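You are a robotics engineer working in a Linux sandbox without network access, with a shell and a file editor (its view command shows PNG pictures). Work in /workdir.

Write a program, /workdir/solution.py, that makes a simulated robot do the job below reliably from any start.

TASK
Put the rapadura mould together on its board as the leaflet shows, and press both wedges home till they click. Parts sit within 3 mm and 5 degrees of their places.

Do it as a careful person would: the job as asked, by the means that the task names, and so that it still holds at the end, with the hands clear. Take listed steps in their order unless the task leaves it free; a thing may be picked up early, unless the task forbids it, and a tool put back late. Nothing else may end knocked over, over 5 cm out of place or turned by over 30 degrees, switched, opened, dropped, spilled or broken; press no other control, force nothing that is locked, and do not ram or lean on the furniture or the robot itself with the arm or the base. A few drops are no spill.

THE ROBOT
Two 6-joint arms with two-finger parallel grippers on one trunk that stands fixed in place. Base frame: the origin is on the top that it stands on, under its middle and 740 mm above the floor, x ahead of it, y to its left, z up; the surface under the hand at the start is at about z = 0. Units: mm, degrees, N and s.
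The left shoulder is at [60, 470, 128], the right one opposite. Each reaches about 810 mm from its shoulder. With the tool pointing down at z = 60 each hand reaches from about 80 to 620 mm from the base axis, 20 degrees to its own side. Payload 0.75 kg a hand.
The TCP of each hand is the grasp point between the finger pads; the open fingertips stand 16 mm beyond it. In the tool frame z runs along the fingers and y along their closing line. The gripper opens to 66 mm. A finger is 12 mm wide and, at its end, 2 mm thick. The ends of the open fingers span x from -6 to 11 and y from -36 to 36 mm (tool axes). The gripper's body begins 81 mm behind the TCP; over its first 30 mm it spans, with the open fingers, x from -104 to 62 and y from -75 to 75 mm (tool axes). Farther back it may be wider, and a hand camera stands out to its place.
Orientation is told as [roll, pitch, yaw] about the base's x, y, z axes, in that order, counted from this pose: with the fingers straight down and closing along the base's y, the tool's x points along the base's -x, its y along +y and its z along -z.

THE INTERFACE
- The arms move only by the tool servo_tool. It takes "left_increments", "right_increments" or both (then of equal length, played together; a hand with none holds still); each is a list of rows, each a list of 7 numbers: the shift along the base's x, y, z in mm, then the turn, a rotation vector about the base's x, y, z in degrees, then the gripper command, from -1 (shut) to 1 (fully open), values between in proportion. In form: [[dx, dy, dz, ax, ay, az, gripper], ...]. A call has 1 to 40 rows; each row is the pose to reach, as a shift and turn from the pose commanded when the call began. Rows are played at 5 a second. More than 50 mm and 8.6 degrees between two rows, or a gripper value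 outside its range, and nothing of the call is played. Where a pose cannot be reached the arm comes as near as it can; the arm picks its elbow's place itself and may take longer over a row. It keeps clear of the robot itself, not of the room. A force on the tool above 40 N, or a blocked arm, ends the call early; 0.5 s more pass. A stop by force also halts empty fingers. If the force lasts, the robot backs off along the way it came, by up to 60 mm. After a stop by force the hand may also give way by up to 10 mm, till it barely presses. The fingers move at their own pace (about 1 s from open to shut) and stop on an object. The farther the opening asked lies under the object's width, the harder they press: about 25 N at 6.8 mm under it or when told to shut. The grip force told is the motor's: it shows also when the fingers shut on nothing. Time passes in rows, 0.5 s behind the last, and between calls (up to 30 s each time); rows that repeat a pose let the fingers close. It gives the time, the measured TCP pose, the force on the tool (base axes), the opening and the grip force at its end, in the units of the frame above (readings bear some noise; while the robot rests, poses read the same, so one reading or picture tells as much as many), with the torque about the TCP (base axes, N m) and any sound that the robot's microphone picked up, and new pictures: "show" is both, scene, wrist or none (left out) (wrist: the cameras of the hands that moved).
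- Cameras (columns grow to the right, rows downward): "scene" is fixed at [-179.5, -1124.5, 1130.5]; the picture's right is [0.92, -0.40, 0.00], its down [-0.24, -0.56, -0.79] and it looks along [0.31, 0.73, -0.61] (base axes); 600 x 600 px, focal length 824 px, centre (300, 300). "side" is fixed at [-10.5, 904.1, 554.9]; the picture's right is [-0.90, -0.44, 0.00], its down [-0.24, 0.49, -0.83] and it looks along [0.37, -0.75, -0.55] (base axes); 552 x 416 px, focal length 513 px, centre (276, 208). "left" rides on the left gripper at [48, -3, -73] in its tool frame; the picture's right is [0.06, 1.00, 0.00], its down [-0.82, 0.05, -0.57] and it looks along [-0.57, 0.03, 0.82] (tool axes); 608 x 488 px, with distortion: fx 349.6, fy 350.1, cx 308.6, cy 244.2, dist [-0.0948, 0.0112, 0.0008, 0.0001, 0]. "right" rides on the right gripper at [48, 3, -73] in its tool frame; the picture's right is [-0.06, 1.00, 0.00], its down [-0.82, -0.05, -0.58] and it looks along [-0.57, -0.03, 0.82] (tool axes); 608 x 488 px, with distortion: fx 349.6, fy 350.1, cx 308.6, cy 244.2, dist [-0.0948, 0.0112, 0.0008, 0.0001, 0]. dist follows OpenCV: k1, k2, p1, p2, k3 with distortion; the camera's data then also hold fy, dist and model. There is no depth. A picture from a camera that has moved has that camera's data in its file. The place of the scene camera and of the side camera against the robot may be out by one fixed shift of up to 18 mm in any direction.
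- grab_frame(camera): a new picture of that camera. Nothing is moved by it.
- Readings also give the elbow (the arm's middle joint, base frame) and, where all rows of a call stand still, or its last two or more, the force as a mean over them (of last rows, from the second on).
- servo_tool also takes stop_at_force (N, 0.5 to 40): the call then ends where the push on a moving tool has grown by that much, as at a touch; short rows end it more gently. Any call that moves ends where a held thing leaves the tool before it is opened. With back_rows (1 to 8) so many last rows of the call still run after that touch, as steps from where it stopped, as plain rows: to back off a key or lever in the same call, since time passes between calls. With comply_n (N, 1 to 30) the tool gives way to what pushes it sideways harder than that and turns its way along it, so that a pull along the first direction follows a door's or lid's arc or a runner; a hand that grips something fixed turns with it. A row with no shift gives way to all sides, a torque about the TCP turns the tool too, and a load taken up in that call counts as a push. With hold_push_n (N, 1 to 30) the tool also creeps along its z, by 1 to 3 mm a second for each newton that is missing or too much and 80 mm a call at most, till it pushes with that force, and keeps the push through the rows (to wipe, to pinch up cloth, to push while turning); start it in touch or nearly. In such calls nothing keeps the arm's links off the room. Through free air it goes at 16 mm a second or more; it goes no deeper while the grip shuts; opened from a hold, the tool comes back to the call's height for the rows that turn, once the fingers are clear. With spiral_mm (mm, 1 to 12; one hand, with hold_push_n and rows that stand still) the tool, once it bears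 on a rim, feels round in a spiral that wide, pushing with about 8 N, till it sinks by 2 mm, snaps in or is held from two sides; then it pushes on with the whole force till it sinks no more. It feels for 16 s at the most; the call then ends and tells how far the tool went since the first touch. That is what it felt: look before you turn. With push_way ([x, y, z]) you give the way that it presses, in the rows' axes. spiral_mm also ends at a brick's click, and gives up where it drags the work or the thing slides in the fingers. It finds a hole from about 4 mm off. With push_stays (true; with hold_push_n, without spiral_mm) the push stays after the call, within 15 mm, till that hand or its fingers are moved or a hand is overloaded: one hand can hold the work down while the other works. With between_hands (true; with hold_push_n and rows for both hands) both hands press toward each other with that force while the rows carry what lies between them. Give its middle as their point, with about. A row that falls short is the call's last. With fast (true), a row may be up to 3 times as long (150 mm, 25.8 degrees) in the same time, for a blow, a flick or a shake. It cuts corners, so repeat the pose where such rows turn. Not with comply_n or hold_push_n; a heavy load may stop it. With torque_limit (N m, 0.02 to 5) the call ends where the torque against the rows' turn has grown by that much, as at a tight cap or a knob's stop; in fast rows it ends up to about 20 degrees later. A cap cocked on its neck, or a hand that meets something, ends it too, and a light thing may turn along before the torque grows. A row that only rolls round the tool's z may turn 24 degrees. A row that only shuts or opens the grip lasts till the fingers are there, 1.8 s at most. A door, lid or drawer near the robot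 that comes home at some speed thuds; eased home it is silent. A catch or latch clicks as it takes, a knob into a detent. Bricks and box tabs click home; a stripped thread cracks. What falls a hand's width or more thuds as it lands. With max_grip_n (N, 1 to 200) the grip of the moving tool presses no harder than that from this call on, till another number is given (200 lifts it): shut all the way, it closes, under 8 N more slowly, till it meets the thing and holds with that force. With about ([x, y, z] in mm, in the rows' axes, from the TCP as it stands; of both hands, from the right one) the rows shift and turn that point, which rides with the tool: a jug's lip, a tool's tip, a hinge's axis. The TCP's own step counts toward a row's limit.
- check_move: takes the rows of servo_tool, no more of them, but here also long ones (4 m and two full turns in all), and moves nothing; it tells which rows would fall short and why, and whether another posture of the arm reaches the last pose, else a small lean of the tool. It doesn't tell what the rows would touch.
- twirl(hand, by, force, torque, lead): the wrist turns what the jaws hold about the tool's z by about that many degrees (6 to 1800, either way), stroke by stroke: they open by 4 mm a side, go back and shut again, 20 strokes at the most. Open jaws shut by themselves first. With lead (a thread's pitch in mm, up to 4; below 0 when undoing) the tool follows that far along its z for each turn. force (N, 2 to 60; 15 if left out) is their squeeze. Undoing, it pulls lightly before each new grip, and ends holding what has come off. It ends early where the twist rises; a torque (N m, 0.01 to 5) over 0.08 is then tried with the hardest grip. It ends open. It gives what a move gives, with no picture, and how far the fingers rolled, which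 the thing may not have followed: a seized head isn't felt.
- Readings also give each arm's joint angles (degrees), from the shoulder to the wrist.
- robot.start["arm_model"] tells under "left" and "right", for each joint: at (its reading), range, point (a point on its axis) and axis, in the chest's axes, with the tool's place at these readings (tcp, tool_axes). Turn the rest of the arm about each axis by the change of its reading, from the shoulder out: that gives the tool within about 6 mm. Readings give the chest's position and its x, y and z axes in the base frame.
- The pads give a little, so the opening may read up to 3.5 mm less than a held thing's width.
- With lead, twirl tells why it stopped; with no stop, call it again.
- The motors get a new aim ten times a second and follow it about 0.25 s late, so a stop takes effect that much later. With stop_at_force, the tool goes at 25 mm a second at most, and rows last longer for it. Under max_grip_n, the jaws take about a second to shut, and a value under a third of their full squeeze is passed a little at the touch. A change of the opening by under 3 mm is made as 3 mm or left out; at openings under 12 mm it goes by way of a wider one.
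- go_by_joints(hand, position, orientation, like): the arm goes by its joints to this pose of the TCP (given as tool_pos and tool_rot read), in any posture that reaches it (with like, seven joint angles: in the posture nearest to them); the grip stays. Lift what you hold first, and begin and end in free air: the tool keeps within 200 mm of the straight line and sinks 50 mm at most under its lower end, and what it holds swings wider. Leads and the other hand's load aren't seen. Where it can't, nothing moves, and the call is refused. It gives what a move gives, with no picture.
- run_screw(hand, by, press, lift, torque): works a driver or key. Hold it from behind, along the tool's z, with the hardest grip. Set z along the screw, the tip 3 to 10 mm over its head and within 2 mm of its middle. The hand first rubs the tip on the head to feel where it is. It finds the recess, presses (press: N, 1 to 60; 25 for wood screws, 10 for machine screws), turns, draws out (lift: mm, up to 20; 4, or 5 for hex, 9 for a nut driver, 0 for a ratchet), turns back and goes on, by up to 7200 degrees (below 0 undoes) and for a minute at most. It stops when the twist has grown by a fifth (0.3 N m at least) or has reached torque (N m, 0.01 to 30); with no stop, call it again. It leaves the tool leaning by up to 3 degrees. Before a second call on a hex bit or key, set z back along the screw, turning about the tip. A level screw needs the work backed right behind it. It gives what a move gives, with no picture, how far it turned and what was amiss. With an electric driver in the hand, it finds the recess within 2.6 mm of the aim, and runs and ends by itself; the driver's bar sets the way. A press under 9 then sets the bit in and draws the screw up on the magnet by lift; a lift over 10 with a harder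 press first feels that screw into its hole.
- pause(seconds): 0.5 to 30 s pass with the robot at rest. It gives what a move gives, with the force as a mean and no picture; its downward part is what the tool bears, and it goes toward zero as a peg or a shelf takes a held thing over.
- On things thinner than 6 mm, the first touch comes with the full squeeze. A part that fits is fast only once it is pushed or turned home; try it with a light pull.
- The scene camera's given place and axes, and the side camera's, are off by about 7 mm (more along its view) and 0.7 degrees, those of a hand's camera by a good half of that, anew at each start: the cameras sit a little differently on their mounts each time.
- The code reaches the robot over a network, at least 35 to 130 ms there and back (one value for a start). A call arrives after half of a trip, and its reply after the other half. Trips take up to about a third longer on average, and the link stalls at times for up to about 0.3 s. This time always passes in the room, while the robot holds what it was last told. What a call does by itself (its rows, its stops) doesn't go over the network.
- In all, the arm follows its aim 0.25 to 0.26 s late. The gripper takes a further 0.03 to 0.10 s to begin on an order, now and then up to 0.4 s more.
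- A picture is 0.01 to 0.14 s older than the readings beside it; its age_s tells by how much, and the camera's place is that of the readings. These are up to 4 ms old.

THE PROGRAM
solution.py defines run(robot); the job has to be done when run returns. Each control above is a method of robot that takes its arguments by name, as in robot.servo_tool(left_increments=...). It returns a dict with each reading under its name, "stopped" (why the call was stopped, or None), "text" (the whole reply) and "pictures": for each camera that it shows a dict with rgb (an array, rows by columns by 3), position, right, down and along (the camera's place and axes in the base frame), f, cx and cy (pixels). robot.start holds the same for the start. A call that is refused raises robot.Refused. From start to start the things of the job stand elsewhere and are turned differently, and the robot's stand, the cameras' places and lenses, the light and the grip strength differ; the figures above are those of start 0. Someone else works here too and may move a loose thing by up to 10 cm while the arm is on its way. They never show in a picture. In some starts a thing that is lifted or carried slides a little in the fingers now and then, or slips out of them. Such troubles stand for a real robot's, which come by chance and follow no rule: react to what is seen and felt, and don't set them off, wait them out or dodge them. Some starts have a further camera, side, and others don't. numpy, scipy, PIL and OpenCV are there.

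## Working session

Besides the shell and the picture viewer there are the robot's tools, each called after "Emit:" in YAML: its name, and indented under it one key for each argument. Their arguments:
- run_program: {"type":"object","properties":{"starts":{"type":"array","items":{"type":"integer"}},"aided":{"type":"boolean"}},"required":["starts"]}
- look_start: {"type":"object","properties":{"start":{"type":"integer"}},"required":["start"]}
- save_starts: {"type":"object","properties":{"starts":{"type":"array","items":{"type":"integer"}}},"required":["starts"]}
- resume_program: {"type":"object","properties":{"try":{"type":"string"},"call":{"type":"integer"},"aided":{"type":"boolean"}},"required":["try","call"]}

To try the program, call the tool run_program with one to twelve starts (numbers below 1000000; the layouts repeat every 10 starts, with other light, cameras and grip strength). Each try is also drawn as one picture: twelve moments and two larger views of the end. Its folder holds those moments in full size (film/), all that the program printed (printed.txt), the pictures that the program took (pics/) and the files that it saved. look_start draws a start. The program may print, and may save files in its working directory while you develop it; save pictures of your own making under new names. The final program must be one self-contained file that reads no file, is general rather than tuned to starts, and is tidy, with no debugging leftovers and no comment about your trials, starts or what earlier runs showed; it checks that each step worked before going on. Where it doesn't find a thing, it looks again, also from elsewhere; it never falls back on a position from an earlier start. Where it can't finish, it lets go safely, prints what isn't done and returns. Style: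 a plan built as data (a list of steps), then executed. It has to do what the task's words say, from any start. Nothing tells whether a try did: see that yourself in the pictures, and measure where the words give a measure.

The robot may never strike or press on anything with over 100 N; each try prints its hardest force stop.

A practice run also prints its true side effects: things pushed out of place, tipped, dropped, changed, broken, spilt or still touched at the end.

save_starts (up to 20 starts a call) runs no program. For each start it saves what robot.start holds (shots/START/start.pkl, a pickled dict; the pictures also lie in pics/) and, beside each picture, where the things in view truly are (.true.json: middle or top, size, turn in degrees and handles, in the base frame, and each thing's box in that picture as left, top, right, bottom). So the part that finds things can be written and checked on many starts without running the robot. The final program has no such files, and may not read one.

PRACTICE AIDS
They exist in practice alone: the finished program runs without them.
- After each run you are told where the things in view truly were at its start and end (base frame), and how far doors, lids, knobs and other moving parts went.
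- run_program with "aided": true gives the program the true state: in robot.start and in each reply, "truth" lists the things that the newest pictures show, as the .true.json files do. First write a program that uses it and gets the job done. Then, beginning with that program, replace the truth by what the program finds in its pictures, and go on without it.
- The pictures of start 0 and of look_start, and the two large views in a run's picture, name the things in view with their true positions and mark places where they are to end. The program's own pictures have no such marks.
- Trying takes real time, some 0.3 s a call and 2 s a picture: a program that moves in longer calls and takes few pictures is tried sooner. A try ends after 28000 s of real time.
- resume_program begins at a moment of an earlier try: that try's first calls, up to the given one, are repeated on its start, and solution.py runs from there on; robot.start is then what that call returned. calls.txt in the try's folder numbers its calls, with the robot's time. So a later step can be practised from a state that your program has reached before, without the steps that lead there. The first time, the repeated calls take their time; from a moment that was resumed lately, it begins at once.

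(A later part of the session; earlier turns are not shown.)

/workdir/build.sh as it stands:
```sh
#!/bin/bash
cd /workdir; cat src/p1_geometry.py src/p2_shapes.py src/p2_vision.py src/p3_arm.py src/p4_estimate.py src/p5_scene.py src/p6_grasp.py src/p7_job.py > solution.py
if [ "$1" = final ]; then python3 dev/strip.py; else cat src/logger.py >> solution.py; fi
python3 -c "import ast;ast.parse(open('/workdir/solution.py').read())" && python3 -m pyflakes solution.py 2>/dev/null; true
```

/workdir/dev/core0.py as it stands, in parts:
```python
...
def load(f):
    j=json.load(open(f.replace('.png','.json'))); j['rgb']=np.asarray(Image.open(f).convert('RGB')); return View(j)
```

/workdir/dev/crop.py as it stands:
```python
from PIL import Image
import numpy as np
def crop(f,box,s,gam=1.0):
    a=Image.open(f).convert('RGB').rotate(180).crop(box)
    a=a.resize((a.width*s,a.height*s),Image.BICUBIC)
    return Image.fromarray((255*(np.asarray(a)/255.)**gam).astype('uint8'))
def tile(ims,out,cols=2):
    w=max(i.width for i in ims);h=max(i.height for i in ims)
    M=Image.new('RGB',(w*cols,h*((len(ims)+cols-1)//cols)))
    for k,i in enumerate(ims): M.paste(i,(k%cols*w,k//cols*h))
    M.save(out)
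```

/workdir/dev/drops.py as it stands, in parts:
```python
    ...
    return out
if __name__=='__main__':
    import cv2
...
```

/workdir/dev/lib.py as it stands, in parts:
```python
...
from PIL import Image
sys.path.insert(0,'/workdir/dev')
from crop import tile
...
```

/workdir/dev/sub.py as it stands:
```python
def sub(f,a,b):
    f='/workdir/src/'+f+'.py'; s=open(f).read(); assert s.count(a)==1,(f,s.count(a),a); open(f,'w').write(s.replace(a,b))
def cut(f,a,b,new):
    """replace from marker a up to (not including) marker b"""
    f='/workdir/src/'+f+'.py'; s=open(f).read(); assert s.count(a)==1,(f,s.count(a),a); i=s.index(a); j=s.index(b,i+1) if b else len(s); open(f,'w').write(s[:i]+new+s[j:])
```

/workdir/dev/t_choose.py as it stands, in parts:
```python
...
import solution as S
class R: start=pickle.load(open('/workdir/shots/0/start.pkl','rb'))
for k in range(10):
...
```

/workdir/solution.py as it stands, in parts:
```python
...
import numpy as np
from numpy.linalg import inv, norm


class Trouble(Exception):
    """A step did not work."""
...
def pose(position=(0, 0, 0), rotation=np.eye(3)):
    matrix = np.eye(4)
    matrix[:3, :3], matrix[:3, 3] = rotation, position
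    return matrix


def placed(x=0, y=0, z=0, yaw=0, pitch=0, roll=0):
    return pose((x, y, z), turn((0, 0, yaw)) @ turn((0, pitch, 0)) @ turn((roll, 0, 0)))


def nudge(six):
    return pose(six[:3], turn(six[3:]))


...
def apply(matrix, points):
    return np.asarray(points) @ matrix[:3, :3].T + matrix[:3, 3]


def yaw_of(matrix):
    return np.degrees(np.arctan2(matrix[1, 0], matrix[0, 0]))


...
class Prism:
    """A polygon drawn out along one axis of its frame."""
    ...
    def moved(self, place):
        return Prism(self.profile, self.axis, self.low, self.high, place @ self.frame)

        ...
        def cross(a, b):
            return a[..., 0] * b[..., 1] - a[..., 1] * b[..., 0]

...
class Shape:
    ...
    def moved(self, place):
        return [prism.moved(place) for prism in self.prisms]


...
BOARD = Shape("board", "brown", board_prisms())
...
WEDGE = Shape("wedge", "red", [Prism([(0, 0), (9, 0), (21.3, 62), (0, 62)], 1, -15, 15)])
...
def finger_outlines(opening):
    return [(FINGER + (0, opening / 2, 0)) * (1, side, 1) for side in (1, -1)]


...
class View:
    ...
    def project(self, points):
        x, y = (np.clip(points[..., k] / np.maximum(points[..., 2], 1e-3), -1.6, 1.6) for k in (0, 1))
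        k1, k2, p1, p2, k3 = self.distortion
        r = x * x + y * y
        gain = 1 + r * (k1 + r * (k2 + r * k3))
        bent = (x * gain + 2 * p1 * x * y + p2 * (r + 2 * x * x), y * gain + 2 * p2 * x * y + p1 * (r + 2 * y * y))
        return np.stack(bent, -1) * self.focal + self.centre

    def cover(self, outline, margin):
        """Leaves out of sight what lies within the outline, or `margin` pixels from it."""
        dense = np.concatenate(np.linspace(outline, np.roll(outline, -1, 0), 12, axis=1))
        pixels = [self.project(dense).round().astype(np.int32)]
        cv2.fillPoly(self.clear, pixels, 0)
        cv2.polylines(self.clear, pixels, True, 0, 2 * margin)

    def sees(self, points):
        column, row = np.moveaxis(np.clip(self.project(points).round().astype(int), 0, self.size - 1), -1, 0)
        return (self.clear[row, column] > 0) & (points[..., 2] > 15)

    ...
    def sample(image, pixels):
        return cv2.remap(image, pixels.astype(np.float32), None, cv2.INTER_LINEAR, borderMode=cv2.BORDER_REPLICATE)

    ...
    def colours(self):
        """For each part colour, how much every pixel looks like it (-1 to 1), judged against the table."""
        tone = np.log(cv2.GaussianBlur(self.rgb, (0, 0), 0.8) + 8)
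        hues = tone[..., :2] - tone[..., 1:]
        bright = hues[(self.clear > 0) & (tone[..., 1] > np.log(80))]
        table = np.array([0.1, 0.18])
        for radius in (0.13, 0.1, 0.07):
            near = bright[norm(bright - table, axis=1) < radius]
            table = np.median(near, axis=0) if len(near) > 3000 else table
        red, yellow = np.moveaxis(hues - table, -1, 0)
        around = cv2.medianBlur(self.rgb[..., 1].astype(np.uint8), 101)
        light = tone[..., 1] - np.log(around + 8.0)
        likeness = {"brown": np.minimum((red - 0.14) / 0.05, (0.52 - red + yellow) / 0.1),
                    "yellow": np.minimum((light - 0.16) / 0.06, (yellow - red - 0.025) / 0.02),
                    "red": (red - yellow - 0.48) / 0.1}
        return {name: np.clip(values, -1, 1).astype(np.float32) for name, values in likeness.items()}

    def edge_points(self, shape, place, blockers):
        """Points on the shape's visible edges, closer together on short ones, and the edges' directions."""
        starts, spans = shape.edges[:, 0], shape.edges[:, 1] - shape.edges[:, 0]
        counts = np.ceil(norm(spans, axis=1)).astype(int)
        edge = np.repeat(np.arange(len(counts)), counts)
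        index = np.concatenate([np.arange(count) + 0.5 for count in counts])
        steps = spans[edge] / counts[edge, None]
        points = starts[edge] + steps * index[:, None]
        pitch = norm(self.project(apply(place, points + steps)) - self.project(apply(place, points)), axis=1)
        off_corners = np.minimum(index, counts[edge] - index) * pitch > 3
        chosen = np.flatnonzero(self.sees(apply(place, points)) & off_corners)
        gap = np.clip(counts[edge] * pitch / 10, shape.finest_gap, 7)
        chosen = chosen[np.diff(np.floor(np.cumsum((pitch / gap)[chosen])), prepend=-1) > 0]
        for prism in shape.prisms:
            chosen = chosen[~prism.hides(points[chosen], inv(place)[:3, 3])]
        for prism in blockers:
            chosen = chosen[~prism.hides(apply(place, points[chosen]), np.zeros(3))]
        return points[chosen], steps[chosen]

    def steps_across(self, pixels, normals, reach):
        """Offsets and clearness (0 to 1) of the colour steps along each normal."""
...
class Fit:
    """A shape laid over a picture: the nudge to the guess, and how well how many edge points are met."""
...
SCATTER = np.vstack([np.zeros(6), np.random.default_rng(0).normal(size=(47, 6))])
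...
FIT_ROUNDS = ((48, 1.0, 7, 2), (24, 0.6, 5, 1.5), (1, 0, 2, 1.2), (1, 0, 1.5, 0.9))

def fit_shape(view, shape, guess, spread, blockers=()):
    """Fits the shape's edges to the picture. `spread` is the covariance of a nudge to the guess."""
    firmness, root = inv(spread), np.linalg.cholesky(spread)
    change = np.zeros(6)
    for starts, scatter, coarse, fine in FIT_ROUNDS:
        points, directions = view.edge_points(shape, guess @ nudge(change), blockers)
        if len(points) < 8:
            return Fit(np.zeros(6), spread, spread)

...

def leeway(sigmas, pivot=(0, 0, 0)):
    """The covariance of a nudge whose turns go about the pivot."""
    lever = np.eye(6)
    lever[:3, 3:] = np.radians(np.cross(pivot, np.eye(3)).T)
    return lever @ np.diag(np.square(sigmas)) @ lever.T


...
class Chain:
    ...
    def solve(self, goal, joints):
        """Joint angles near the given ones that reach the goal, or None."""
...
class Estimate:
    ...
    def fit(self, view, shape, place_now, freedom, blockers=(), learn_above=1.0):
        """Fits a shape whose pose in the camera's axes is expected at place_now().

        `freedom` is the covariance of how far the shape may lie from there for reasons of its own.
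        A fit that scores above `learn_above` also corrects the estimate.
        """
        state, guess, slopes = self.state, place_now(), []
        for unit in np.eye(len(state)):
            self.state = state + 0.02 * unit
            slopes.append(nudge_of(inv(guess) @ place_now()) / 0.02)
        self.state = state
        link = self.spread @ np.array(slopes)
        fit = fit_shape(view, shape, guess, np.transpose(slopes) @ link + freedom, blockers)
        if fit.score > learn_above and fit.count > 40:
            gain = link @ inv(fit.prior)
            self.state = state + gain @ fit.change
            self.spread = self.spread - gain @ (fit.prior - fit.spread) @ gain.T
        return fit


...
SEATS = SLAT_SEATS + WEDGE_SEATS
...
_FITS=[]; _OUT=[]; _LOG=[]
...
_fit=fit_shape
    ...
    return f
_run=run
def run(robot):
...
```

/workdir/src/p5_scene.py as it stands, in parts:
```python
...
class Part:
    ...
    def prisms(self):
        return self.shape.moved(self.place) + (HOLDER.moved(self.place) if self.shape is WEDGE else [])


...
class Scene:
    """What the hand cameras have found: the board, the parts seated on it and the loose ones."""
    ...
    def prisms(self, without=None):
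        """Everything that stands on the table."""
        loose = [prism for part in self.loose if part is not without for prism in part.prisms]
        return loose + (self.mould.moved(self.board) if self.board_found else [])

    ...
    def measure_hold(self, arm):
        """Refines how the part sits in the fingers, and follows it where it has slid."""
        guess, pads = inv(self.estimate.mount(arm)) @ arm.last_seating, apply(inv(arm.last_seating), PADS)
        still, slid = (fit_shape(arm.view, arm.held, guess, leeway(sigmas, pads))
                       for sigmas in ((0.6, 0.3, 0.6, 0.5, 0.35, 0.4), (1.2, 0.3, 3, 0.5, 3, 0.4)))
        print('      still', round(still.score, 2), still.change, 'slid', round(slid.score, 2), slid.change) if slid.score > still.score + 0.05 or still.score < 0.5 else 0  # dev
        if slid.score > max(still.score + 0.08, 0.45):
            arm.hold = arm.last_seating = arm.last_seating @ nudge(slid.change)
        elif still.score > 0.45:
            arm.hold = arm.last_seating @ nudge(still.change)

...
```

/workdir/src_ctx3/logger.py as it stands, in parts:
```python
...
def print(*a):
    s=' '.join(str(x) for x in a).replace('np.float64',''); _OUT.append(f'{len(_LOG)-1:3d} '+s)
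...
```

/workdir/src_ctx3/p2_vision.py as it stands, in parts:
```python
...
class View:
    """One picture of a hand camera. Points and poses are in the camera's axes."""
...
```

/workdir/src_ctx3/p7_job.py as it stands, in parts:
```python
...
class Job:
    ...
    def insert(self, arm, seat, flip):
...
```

View /workdir/v/m.png

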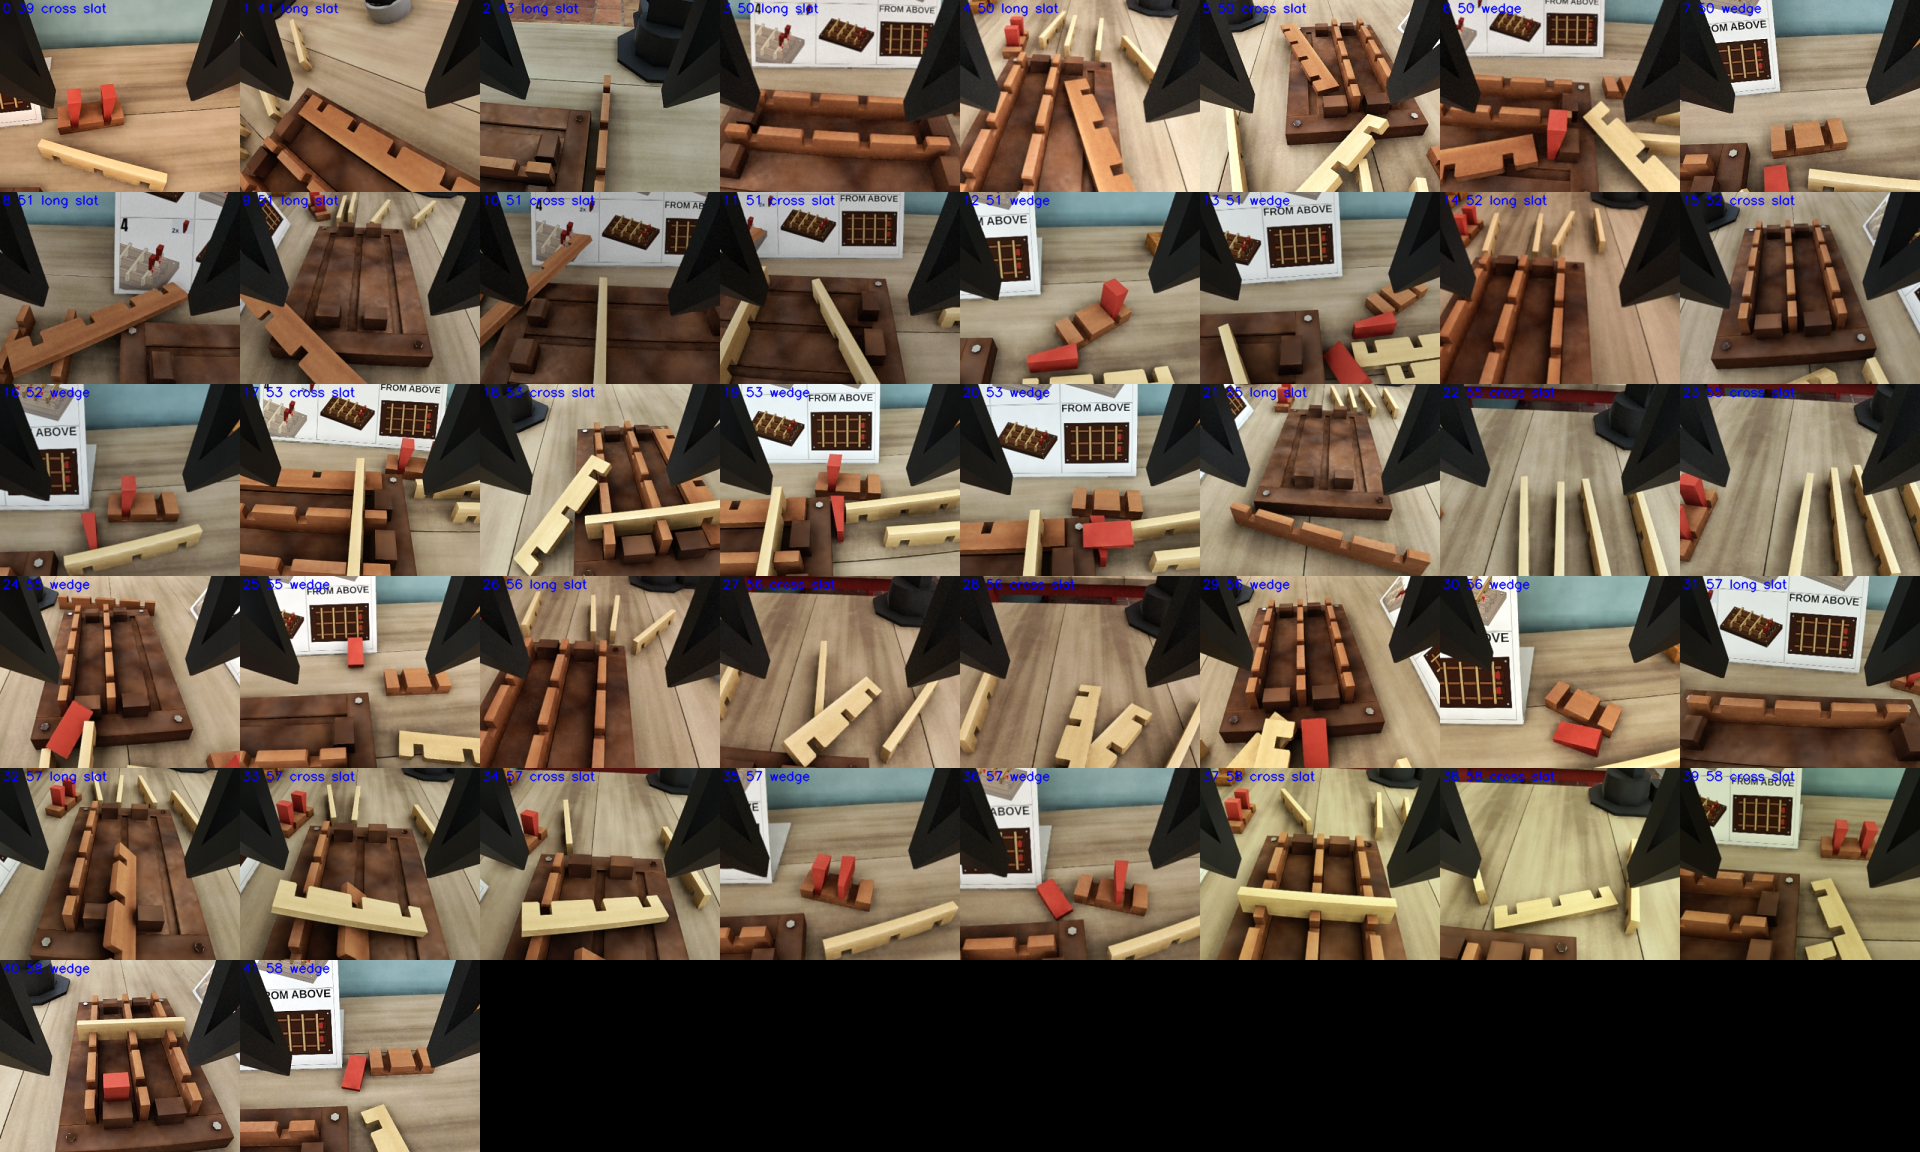

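```bash
cd /workdir; awk '$1>=100 && $1<=143' runs/017_start53/out.txt | cut -c1-130; cat > dev/tr.py <<'E'
"""tr.py run from to name: truth changes"""
from lib import *
d=glob.glob(f'/workdir/runs/{sys.argv[1]}')[0]; log=pickle.load(open(d+'/log.pkl','rb')); last=set()
for k in range(max(int(sys.argv[2])-1,0),min(int(sys.argv[3])+1,len(log))):
    T={(t['name'],*map(int,t['centre']),int(t['yaw']),t['tilt']) for t in log[k][2].get('truth',[]) if len(sys.argv)<5 or sys.argv[4] in t['name']}
    if T-last and k>=int(sys.argv[2]): print(k,log[k][0][:5],sorted(T-last))
    last|=T
E
python3 dev/tr.py 017_start53 103 131 slat
```

```text
102    misfit [0.3 0.2 0.5 0.3 0.1 0.1]
102   chose [ 333.2 -161.8   18. ] [ 33.6  -0.   34.5  34.3  -0.  176.7] 7.4
106    take 45 [-3.5 -1.8 -0.6 -0.1  0.1 -0.1]
109    take 32 [-0.1 -0.6  0.8 -0.   0.1  0.1]
115    gripped 11.2 [-1.2  0.4 -2.2]
119       still 0.25 [ 0.   0.1  0.1 -0.  -0.  -0.1] slid 0.35 [ 1.5  0.2  0.6 -0.1 -3.9 -0.3]
121       still 0.42 [ 0.   0.   0.1  0.  -0.1 -0.1] slid 0.47 [ 1.  -0.  -1.2  0.  -2.4 -0. ]
121    line up 0.63 [-0.2 -0.3 42.8  0.   0.2 -0.2]
122    hover 0 [-0.1  0.6 22.3  0.1  0.1 -0.1] [ 1.6 -1.8  3.6]
124       still 0.63 [-0.2 -0.   0.2  0.   0.3  0.1] slid 0.94 [-1.6 -0.  -4.8 -0.   3.7  0.1]
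124    peck  0 [-0.1  0.9  7.7  0.2  3.9  0.1] [-2.9  0.3  6.2] 14.0
125    down 0.0 [ 1.3  1.3  4.   0.3  0.3 -0.1] [-12.6  10.3  11.9]
131    misfit [ 1.2 -0.2  7.6 -0.1 -4.1 -0.4]
138    push 0 [ 0.5  0.1  9.1 -0.5 -0.5  0.3] [-3.8  6.9 23.9]
139    !! stopped in row 6 (left hand): the force on the tool passed its limit at 44 N (the readings are from after the stop); the
139    push 10 [ 0.5  0.7  9.9 -1.4 -1.   0.4] [-1.1  2.  -0.1]
143    misfit [ 0.7 -0.1  7.7 -0.1 -4.1 -0.4]
143 TROUBLE the cross slat stands 14 mm too high
143   chose [366.3 183.2  55.6] [36.  0. 34.  0.  0.  0.] 3.6
115 servo [('cross slat', 339, -159, 18, -80, 0)]
116 servo [('cross slat', 338, -159, 37, -80, 0)]
117 servo [('cross slat', 329, -141, 117, -81, 0)]
118 servo [('cross slat', 368, 183, 100, -1, 16), ('long slat', 451, 151, 36, -90, 90)]
120 servo [('cross slat', 368, 185, 77, 0, 11)]
122 servo [('cross slat', 371, 185, 62, 0, 2)]
123 servo [('cross slat', 370, 184, 55, 0, 4), ('long slat', 305, 150, 46, 90, 1), ('long slat', 371, 150, 46, -90, 0)]
125 servo [('cross slat', 370, 184, 54, 0, 4), ('long slat', 305, 149, 46, 90, 0), ('long slat', 371, 149, 46, -90, 0)]
126 servo [('long slat', 305, 149, 46, 90, 1)]
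```

```bash
cd /workdir; cat > dev/slides.py <<'E'
from lib import *
for d in sorted(glob.glob('/workdir/runs/'+sys.argv[1])):
    log=pickle.load(open(d+'/log.pkl','rb')); ev=[]; prev={}; n=0; t0={}; dist={}
    for k,(name,kw,o) in enumerate(log):
        if 't' not in o: continue
        for s in ('left','right'):
            p=np.array(o[s+'_tool_pos'])
            if o[s+'_gripper_force']>15 and 8<o[s+'_opening']<45 and 'truth' in o:
                c=[t for t in o['truth'] if t['name'] in('long slat','cross slat','wedge')]
                if not c: continue
                t=min(c,key=lambda t:np.linalg.norm(t['centre']-p)); cur=(t['centre'][2]-p[2],t['tilt'],p)
                if s not in prev: n+=1; t0[s]=o['t']; dist[s]=0
                else:
                    dist[s]+=np.linalg.norm(p-prev[s][2])
                    if np.linalg.norm(t['centre']-p)<70 and (cur[0]-prev[s][0]<-3.5 or cur[1]-prev[s][1]>=3) and abs(o[s+'_wrist_force'][2])<9: ev.append(f"#{n}{t['name'][0]}@{k} t{o['t']-t0[s]:.0f} d{dist[s]:.0f} dz{cur[0]-prev[s][0]:.0f} tilt{prev[s][1]}>{cur[1]}")
                prev[s]=cur
            elif s in prev:
                if o['stopped'] and 'left the tool' in o['stopped']: ev.append(f"#{n}OUT@{k} t{o['t']-t0[s]:.0f} d{dist[s]+np.linalg.norm(p-prev[s][2]):.0f}")
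                del prev[s]
    print(d[-11:],n,'; '.join(ev))
E
python3 dev/slides.py '01[3-7]_*'
```

```text
/013_start0 5 #5c@171 t8 d283 dz20 tilt0>19; #5l@180 t16 d313 dz-57 tilt18>0
/014_start2 7 #1l@33 t8 d390 dz-4 tilt0>0; #3l@101 t8 d331 dz-4 tilt0>0
/014_start5 7 
/014_start7 8 #4c@149 t15 d458 dz4 tilt0>5
015_start20 3 #3OUT@88 t10 d581
015_start24 12 
015_start29 6 #1l@31 t7 d403 dz-5 tilt1>0; #5OUT@170 t2 d23; #6l@205 t18 d373 dz-25 tilt0>0; #6l@233 t46 d429 dz-6 tilt0>3; #6l@250 t63 d547 dz-24 tilt0>1; #6l@263 t76 d578 dz-5 tilt5>0
016_start30 11 #2l@52 t8 d406 dz-6 tilt1>0; #5l@155 t19 d399 dz-9 tilt0>0
016_start31 10 
016_start32 11 #5l@151 t17 d400 dz-13 tilt1>0
016_start33 11 #5l@175 t16 d480 dz-16 tilt1>0
016_start34 12 #5c@134 t3 d100 dz-2 tilt0>3
016_start35 11 
016_start36 11 
016_start37 10 #4c@120 t15 d452 dz2 tilt0>4
016_start38 5 #5c@178 t7 d109 dz2 tilt1>6
016_start39 14 #2l@48 t1 d20 dz-20 tilt0>1; #5c@167 t8 d330 dz-6 tilt0>1; #6OUT@193 t4 d102
016_start41 3 #1l@27 t8 d487 dz-4 tilt0>0; #3OUT@80 t10 d488
016_start43 3 #3OUT@104 t3 d70
017_start50 6 #1l@35 t8 d328 dz-5 tilt0>0; #2l@63 t8 d409 dz-5 tilt0>0
017_start51 6 
017_start52 5 
017_start53 9 #4c@118 t8 d396 dz-14 tilt0>16
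017_start55 8 #1OUT@34 t3 d72; #4OUT@122 t2 d28
017_start56 7 
017_start57 6 
017_start58 8 
```

```bash
cd /workdir; ./build.sh; cat > dev/t_col2.py <<'E'
from lib import *
sys.path.insert(0,'/workdir'); import solution as S, cv2
D=pickle.load(open('/tmp/drops.pkl','rb'))
def feats(v):
    tone=np.log(cv2.GaussianBlur(v.rgb,(0,0),.8)+8); hues=tone[...,:2]-tone[...,1:]
    ok=(tone[...,1]>np.log(60)); table=np.array([.1,.18])
    for r in (.13,.1,.07):
        m=ok&(np.linalg.norm(hues-table,axis=2)<r); table=np.median(hues[m],0) if m.sum()>3000 else table
    return np.dstack([hues-table,tone[...,1]-np.median(tone[...,1][m])]),table
ims=[]
for i in map(int,sys.argv[1:]):
    s=D[i]; v=S.View(s['views'][1]['picture']); f,t=feats(v); print(i,t)
    c=lambda a:np.ascontiguousarray(a[::-1,::-1][150:480,110:500])
    ims.append(Image.fromarray(c(v.rgb.astype(np.uint8))))
    for k,(lo,hi) in enumerate([(-.2,.7),(-.2,.5),(-1.5,.8)]):
        ims.append(Image.fromarray(c(cv2.applyColorMap(np.clip((f[...,k]-lo)/(hi-lo)*255,0,255).astype(np.uint8),cv2.COLORMAP_TURBO)[...,::-1])))
tile([i.resize((234,198)) for i in ims],'v/m.png',8)
E
python3 dev/t_col2.py 1 4 9 18 32 33 38 37 27 11 0 14 | tr '\n' ' '
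```

```text
1 [0.14 0.2 ] 4 [0.11 0.16] 9 [0.1  0.16] 18 [0.06 0.14] 32 [0.09 0.21] 33 [0.09 0.21] 38 [0.06 0.28] 37 [0.06 0.28] 27 [0.15 0.23] 11 [0.09 0.16] 0 [0.21 0.28] 14 [0.19 0.21] 
```

View /workdir/v/m.png

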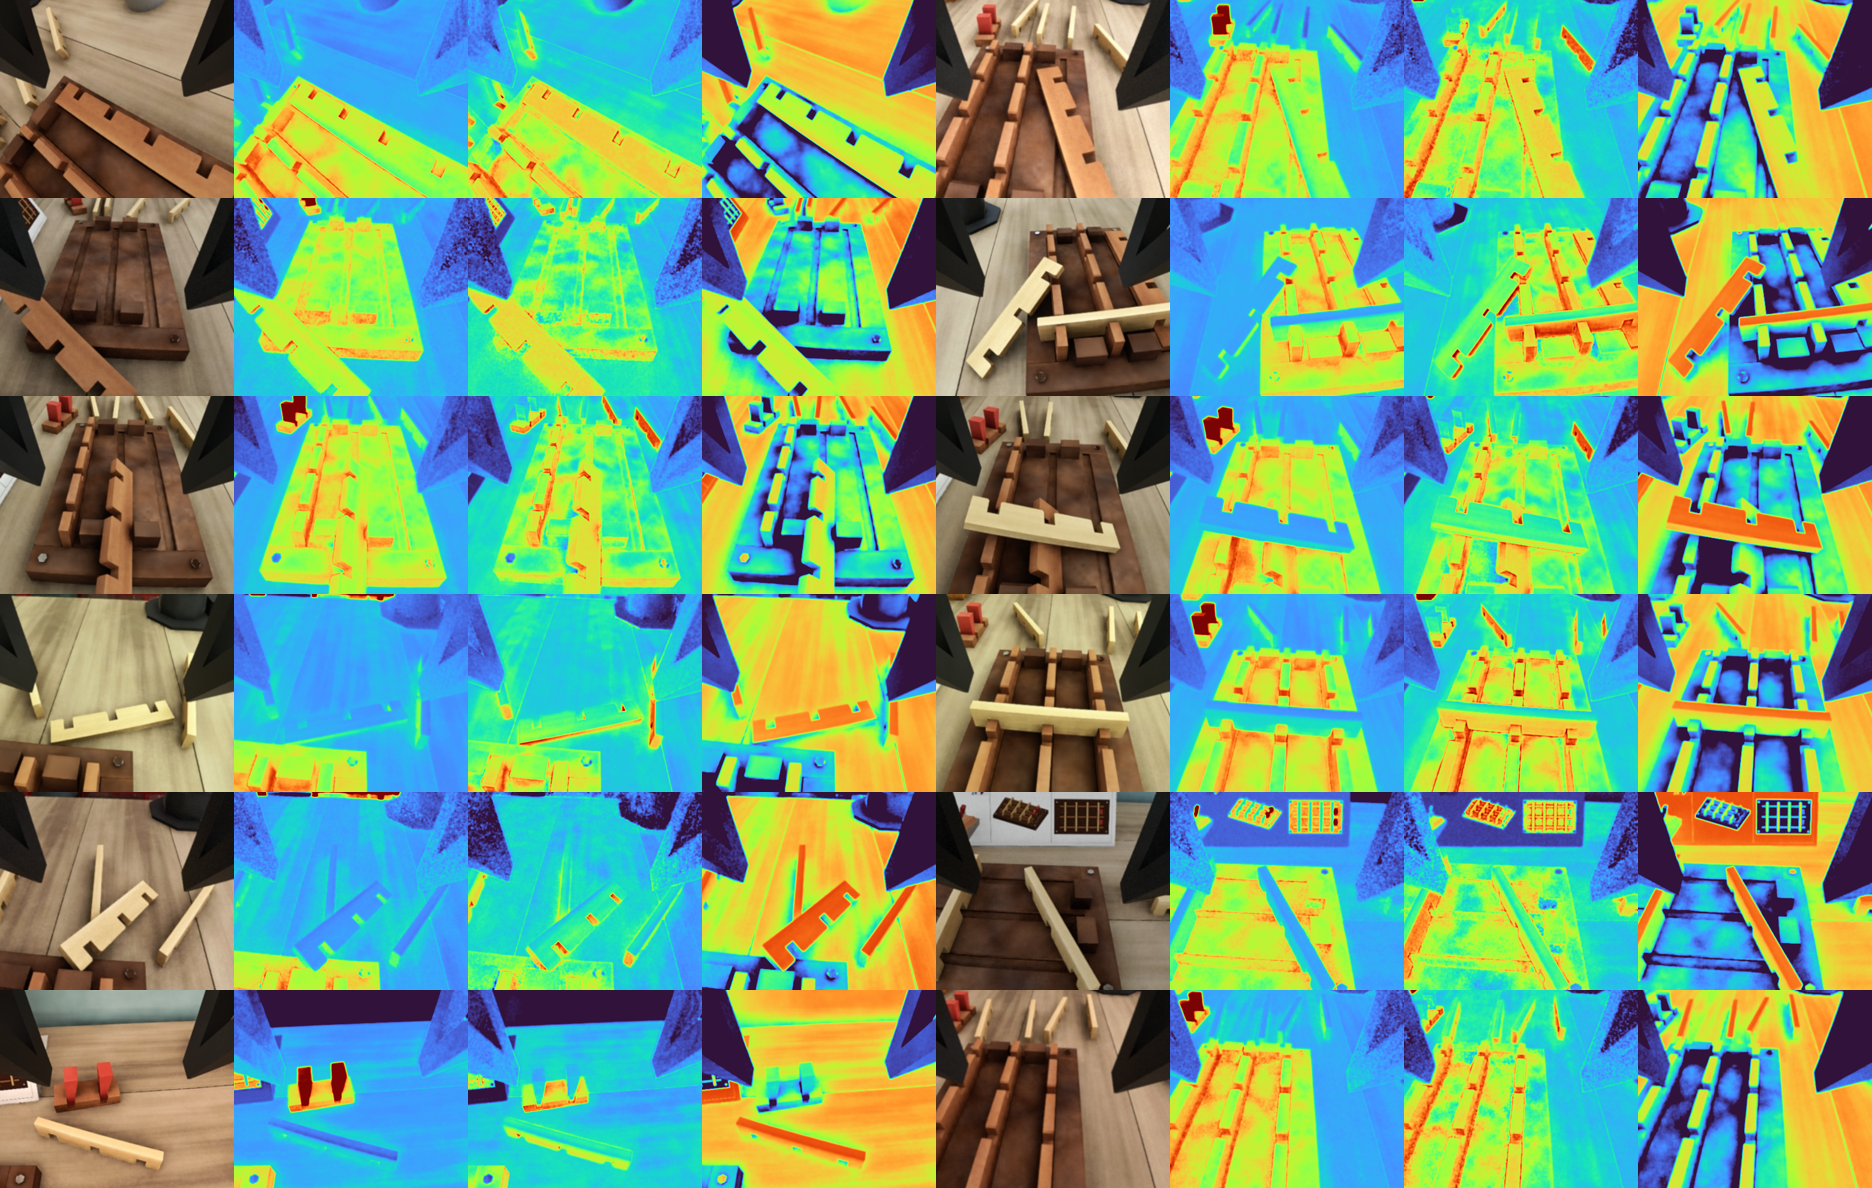

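```bash
cd /workdir; python3 - <<'E'
import sys; sys.path.insert(0,'/workdir/dev')
from sub import *
cut('p2_vision','def fit_shape(','def leeway','''def edge_model(view, shape, guess, change, blockers):
    """The pixels of the shape's edge points, their normals, and how far a further change moves them along these."""
    points, directions = view.edge_points(shape, guess @ nudge(change), blockers)

    def pixels_at(six, where=points):
        return view.project(apply(guess @ nudge(six), where))

    pixels = pixels_at(change)
    normals = (pixels_at(change, points + 0.1 * directions) - pixels)[:, ::-1] * (-1, 1)
    normals /= norm(normals, axis=1, keepdims=True) + 1e-12
    slopes = [((pixels_at(change + 0.01 * unit) - pixels) * normals).sum(1) / 0.01 for unit in np.eye(6)]
    return view, pixels, normals, np.transpose(slopes)


def fit_shape(shape, spread, *sights):
    """Fits the shape's edges to one or more pictures.

    A sight is a view, the guessed pose in its axes and the prisms that may block it.
    `spread` is the covariance of a nudge to the guess.
    """
    firmness, root = inv(spread), np.linalg.cholesky(spread)
    change = np.zeros(6)
    for starts, scatter, coarse, fine in FIT_ROUNDS:
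        models = [edge_model(view, shape, guess, change, blockers) for view, guess, blockers in sights]
        slopes = np.vstack([model[3] for model in models])
        if len(slopes) < 8:
            return Fit(np.zeros(6), spread, spread)
        reach = int(min(2.5 * coarse + 2 * scatter * np.percentile(norm(slopes @ root, axis=1), 90), 60))
        offsets, clearness = np.hstack([view.steps_across(pixels, normals, reach)
                                        for view, pixels, normals, _ in models if len(pixels)])
        trials = scatter * SCATTER[:starts] @ root.T
        for tolerance in np.geomspace(coarse, fine, 8):
            misses = offsets - (trials @ slopes.T)[:, :, None]
            weights = clearness * np.exp(-0.5 * (misses / tolerance) ** 2)
            aims = offsets[np.arange(len(slopes)), weights.argmax(2)]
            weights = weights.max(2)
            weighted = weights[:, None] * slopes.T / (2 * tolerance) ** 2
            information = weighted @ slopes + firmness
            trials = np.linalg.solve(information, weighted @ aims[..., None] - (firmness @ change)[:, None])[..., 0]
        changes = change + trials
        best = np.argmax(weights.sum(1) / 4 - (changes @ firmness * changes).sum(1) / 2)
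        change = changes[best]
    return Fit(change, inv(information[best]), spread, weights[best].mean(), len(slopes))


''')
sub('p4_estimate','fit_shape(view, shape, guess, np.transpose(slopes) @ link + freedom, blockers)','fit_shape(shape, np.transpose(slopes) @ link + freedom, (view, guess, blockers))')
sub('p5_scene','fit_shape(arm.view, arm.held, guess, leeway(sigmas, pads))','fit_shape(arm.held, leeway(sigmas, pads), (arm.view, guess, ()))')
cut('logger','def fit_shape(','_run=run','''def fit_shape(shape,spread,*sights):
    f=_fit(shape,spread,*sights)
    for view,guess,blockers in sights:
        T=guess@nudge(f.change); P,_=view.edge_points(shape,T,blockers)
        _FITS.append(dict(call=view.call,pos=view.pos,name=getattr(shape,'name','fingers'),guess=guess,place=T,score=float(f.score),count=f.count,change=f.change,sd=np.sqrt(np.diag(f.spread)),px=view.project(apply(T,P)).astype(np.float16)))
    return f
''')
cut('p2_vision','''        red, yellow = np.moveaxis(hues - table''','    def edge_points','''        red, yellow = np.moveaxis(hues - table, -1, 0)
        like_table = (norm(hues - table, axis=2) < 0.07) & (self.clear > 0) & (tone[..., 1] > np.log(60))
        light = tone[..., 1] - (np.median(tone[..., 1][like_table]) if like_table.any() else np.log(150))
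        stands_out = tone[..., 1] - np.log(cv2.medianBlur(self.rgb[..., 1].astype(np.uint8), 101) + 8.0)
        brown = np.minimum((red - 0.14) / 0.05, (0.52 - red + yellow) / 0.1)
        likeness = {"brown": brown,
                    "light brown": np.minimum(brown, (light + yellow + 0.3) / 0.15),
                    "yellow": np.minimum((stands_out - 0.16) / 0.06, (yellow - red - 0.025) / 0.02),
                    "light yellow": np.minimum((light + 2 * (yellow - red) - 0.25) / 0.1, (yellow + 0.04) / 0.03),
                    "red": (red - yellow - 0.48) / 0.1}
        return {name: np.clip(values, -1, 1).astype(np.float32) for name, values in likeness.items()}

''')
E
cat > src/p5b_fallen.py <<'E'
# ---------------------------------------------------------------- fallen parts

def skin(shape):
    """Points spread over the part's faces, slots left aside, and for each the outward normal times its area."""
    outline = cv2.convexHull(shape.prisms[0].profile.astype(np.float32))[:, 0].astype(float)
    corners = Prism(outline, 1, shape.low[1], shape.high[1]).corners
    points, areas = [], []
    for face in ((0, 1, 2, 3), (4, 5, 6, 7), (0, 1, 5, 4), (1, 2, 6, 5), (2, 3, 7, 6), (3, 0, 4, 7)):
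        a, b, c, d = corners[list(face)]
        counts = np.ceil(np.sqrt([norm(b - a), norm(d - a)]) * 0.65)
        area = np.cross(c - a, d - b) / 2 / counts.prod()
        for u, v in product(*((np.arange(count) + 0.5) / count for count in counts)):
            points.append((a + u * (b - a)) * (1 - v) + (d + u * (c - d)) * v - shape.middle)
            areas.append(area * np.sign(area @ points[-1]))
    return np.array(points), np.array(areas)


class Volume:
    """The room above the table around a point: how much each bit of it has a colour in all views."""
    PITCH = 2.5

    def __init__(self, views, colour, centre):
        self.views, self.maps = views, [view.colours[colour].copy() for view in views]
        self.origin = np.array([centre[0] - 220, centre[1] - 220, 0])
        points = self.origin + self.PITCH * np.moveaxis(np.mgrid[:177, :177, :42], 0, -1)
        seen = [apply(inv(view.camera), points.reshape(177, -1, 3)) for view in views]
        self.pixels = [view.project(local).astype(np.float32) for view, local in zip(views, seen)]
        self.visible = np.array([view.sees(local) for view, local in zip(views, seen)])
        self.values = None

    def explain(self, prisms):
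        """Takes known things out of the colour maps, and builds the volume from the rest."""
        for view, colour_map in zip(self.views, self.maps):
            known = np.zeros(colour_map.shape, np.uint8)
            for prism in prisms:
                edges = np.linspace(prism.edges[:, 0], prism.edges[:, 1], 8).reshape(-1, 3)
                outline = cv2.convexHull(view.project(apply(inv(view.camera), edges)).round().astype(np.int32))
                cv2.fillPoly(known, [outline], 1)
            np.minimum(colour_map, 0, out=colour_map, where=cv2.dilate(known, np.ones((5, 5))) > 0)
        votes = [View.sample(colour_map, pixels) for colour_map, pixels in zip(self.maps, self.pixels)]
        mean = (self.visible * votes).sum(0) / np.maximum(self.visible.sum(0), 2.5)
        self.values = np.pad(mean.reshape(177, 177, 42) - 0.3, 1, constant_values=-1)

    def best_places(self, shape, sides, most):
        """Poses in which the shape's upward faces hold the most colour. `sides` is the weight of steep faces."""
        random, (points, areas) = np.random.default_rng(0), skin(shape)
        seeds = self.origin + self.PITCH * (np.argwhere(self.values > 0.3) - 1)
        if len(seeds) < 30:
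            return []

        def worth(middles, turns):
            axes = turns.as_matrix()
            cells = np.rint((points @ axes.transpose(0, 2, 1) + middles[:, None] - self.origin) / self.PITCH) + 1
            cells = np.clip(cells, 0, np.subtract(self.values.shape, 1)).astype(int)
            weights = np.clip(axes[:, 2] @ areas.T + sides * norm(areas, axis=1), 0, norm(areas, axis=1))
            return (self.values[cells[..., 0], cells[..., 1], cells[..., 2]] * weights).sum(1)

        count = 12000
        angles = random.normal(size=(count, 3)) * (180, 8, 15) + 90 * random.integers(4, size=(count, 3)) * (
            0, shape is WEDGE, 1)
        middles, turns = random.choice(seeds, count) - (0, 0, 8), Rotation.from_euler("ZYX", angles, degrees=True)
        worths = worth(middles, turns)
        for size in np.geomspace(1, 0.08, 60):
            keep = np.argsort(-worths)[:max(int(0.9 * len(worths)), 300)]
            middles, turns, worths = middles[keep], turns[keep], worths[keep]
            steps = size * random.normal(size=(len(keep), 6)) * (random.random((len(keep), 6)) < 0.5)
            new_middles = middles + turns.apply(steps[:, :3] * (shape.size / 6 + 5))
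            new_turns = turns * Rotation.from_rotvec(steps[:, 3:] * 25 / (shape.size.max() - shape.size + 50))
            new_worths = worth(new_middles, new_turns)
            better = new_worths > worths
            middles[better], worths[better] = new_middles[better], new_worths[better]
            turns = Rotation.from_quat(np.where(better[:, None], new_turns.as_quat(), turns.as_quat()))
        places = []
        for index in np.argsort(-worths)[:np.count_nonzero(worths > 100)]:
            place = pose(middles[index], turns[index].as_matrix()) @ pose(-shape.middle)
            corners = apply(place, shape.corners)
            if all(cdist(corners, apply(other, shape.corners)).min(1).mean() > 7 for other in places):
                places.append(place)
        return places[:most]


def lookalikes(shape):
    """Turns of a part about its middle that hardly change its outline."""
    turns = product((0, 180), (0, 90, 180, 270) if shape is WEDGE else (0,))
    return [pose(shape.middle) @ placed(yaw=yaw, roll=roll) @ pose(-shape.middle) for roll, yaw in turns]


def fit_anyhow(views, shape, guesses, prisms):
    """The pose near one of the guesses, or a turn of it that looks alike, in which the edges fit all views best."""
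    to_cameras = [inv(view.camera) for view in views]
    blockers = [[prism.moved(to_camera) for prism in prisms] for to_camera in to_cameras]

    def fitted(guess):
        sigmas = (4, 3, 3, 8, 8, 15) if shape is WEDGE else (12, 3, 4, 10, 1.5, 1.5)
        fit = fit_shape(shape, leeway(sigmas, shape.middle),
                        *((view, to @ guess, near) for view, to, near in zip(views, to_cameras, blockers)))
        return guess @ nudge(fit.change), fit

    place, _ = max((fitted(guess @ alike) for guess in guesses for alike in lookalikes(shape)),
                   key=lambda pair: pair[1].support)
    shifts = (0,) if shape is WEDGE else (0, -35, 35, -68, 68)
    return max((fitted(place @ placed(shift) @ alike) for shift in shifts for alike in lookalikes(shape)),
               key=lambda pair: pair[1].support)


E
sed -i 's#src/p5_scene.py src/p6#src/p5_scene.py src/p5b_fallen.py src/p6#' build.sh
python3 - <<'E'
import sys; sys.path.insert(0,'/workdir/dev')
from sub import *
sub('p1_geometry','from numpy.linalg import inv, norm\n','from numpy.linalg import inv, norm\nfrom scipy.spatial.distance import cdist\nfrom scipy.spatial.transform import Rotation\n')
E
./build.sh final; cp solution.py /tmp/sol_t.py
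cat > dev/t_fall.py <<'E'
from lib import *
sys.path.insert(0,'/tmp'); import sol_t as S, cv2
from multiprocessing import Pool
cv2.setNumThreads(1)
D=pickle.load(open('/tmp/drops.pkl','rb')); SH={s.name:s for s in (S.LONG,S.CROSS,S.WEDGE)}
def setup(s):
    views=[]
    for w in s['views']:
        v=S.View(w['picture']); v.camera=w['camera']; side=1 if w['side']=='right' else -1
        mount=MOUNT[w['side']]
        for o in S.finger_outlines(w['opening']): v.cover(S.apply(np.linalg.inv(mount),o),14)
        views.append(v)
    b=max(s['views'],key=lambda w:w['score'])['board']; b=S.placed(*b[:2,3],0,S.yaw_of(b))
    seated=[p for seat in S.SEATS[:min(s['nseat'],3)] for p in seat.shape.moved(b@seat.place)] if s['run'][-2:] not in('55','53') else []
    return views,S.BOARD.moved(b),seated
class R: start=pickle.load(open('/workdir/shots/0/start.pkl','rb'))
MOUNT={k:a.mount for k,a in S.Scene(R).arms.items()}
def one(i):
    s=D[i]; shape=SH[s['name']]; views,board,seated=setup(s); t0=time.time()
    vol=S.Volume(views,{'long slat':'light brown','cross slat':'light yellow','wedge':'red'}[shape.name],s['lost']); vol.explain(seated if shape is S.LONG else [])
    found=[]; txt=[]
    for n in range(4):
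        g=vol.best_places(shape,1 if shape is S.WEDGE else .1,3)
        if not g: break
        place,fit=S.fit_anyhow(views,shape,g,board+seated+[p for f in found if f[1]>.5 for p in shape.moved(f[0])])
        m=S.apply(place,shape.middle); tr=[t for t in s['truth'].values() if t['name']==shape.name]; t=min(tr,key=lambda t:np.linalg.norm(t['centre']-m))
        tilt=np.degrees(np.arccos(place[2,2]))
        txt.append(f"{fit.score:.2f}/{fit.count} e{np.linalg.norm(t['centre']-m):.0f} t{tilt:.0f}/{t['tilt']} d{np.linalg.norm(m[:2]-s['lost'][:2]):.0f}")
        found.append((place,fit.score)); vol.explain(shape.moved(place if fit.score>.5 else g[0]))
    near=sorted(round(np.linalg.norm(np.subtract(t['centre'][:2],s['lost'][:2]))) for t in s['truth'].values() if t['name']==shape.name)
    return f"{i} {shape.name[0]} {time.time()-t0:.0f}s {[n for n in near if n<200]} "+' | '.join(txt),found
if __name__=='__main__':
    idx=list(map(int,sys.argv[1:])) or [i for i in range(len(D)) if len(D[i]['views'])>2]
    out={}
    with Pool(2) as p:
        for i,(t,f) in zip(idx,p.imap(one,idx)): print(t,flush=True); out[i]=f
    pickle.dump(out,open('/tmp/found.pkl','wb'))
E
OMP_NUM_THREADS=1 OPENBLAS_NUM_THREADS=1 python3 dev/t_fall.py 1 4 5 12 18 20
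```

```text
1 l 7s [17, 65, 130] 0.84/1057 e4 t90/90 d17
4 l 7s [29, 67, 125] 0.80/1129 e1 t90/90 d30
5 c 10s [41, 107, 129, 182] 0.84/596 e2 t118/118 d41 | 0.76/311 e2 t1/0 d181 | 0.77/323 e2 t0/0 d128 | 0.76/339 e2 t0/0 d109
12 w 6s [26, 90] 0.85/202 e4 t90/90 d28 | 0.65/240 e5 t1/2 d88
18 c 6s [46, 85] 0.86/668 e4 t90/90 d49 | 0.80/553 e4 t4/4 d81
20 w 5s [25, 38] 0.41/236 e20 t20/81 d53 | 0.54/176 e4 t90/90 d28
```

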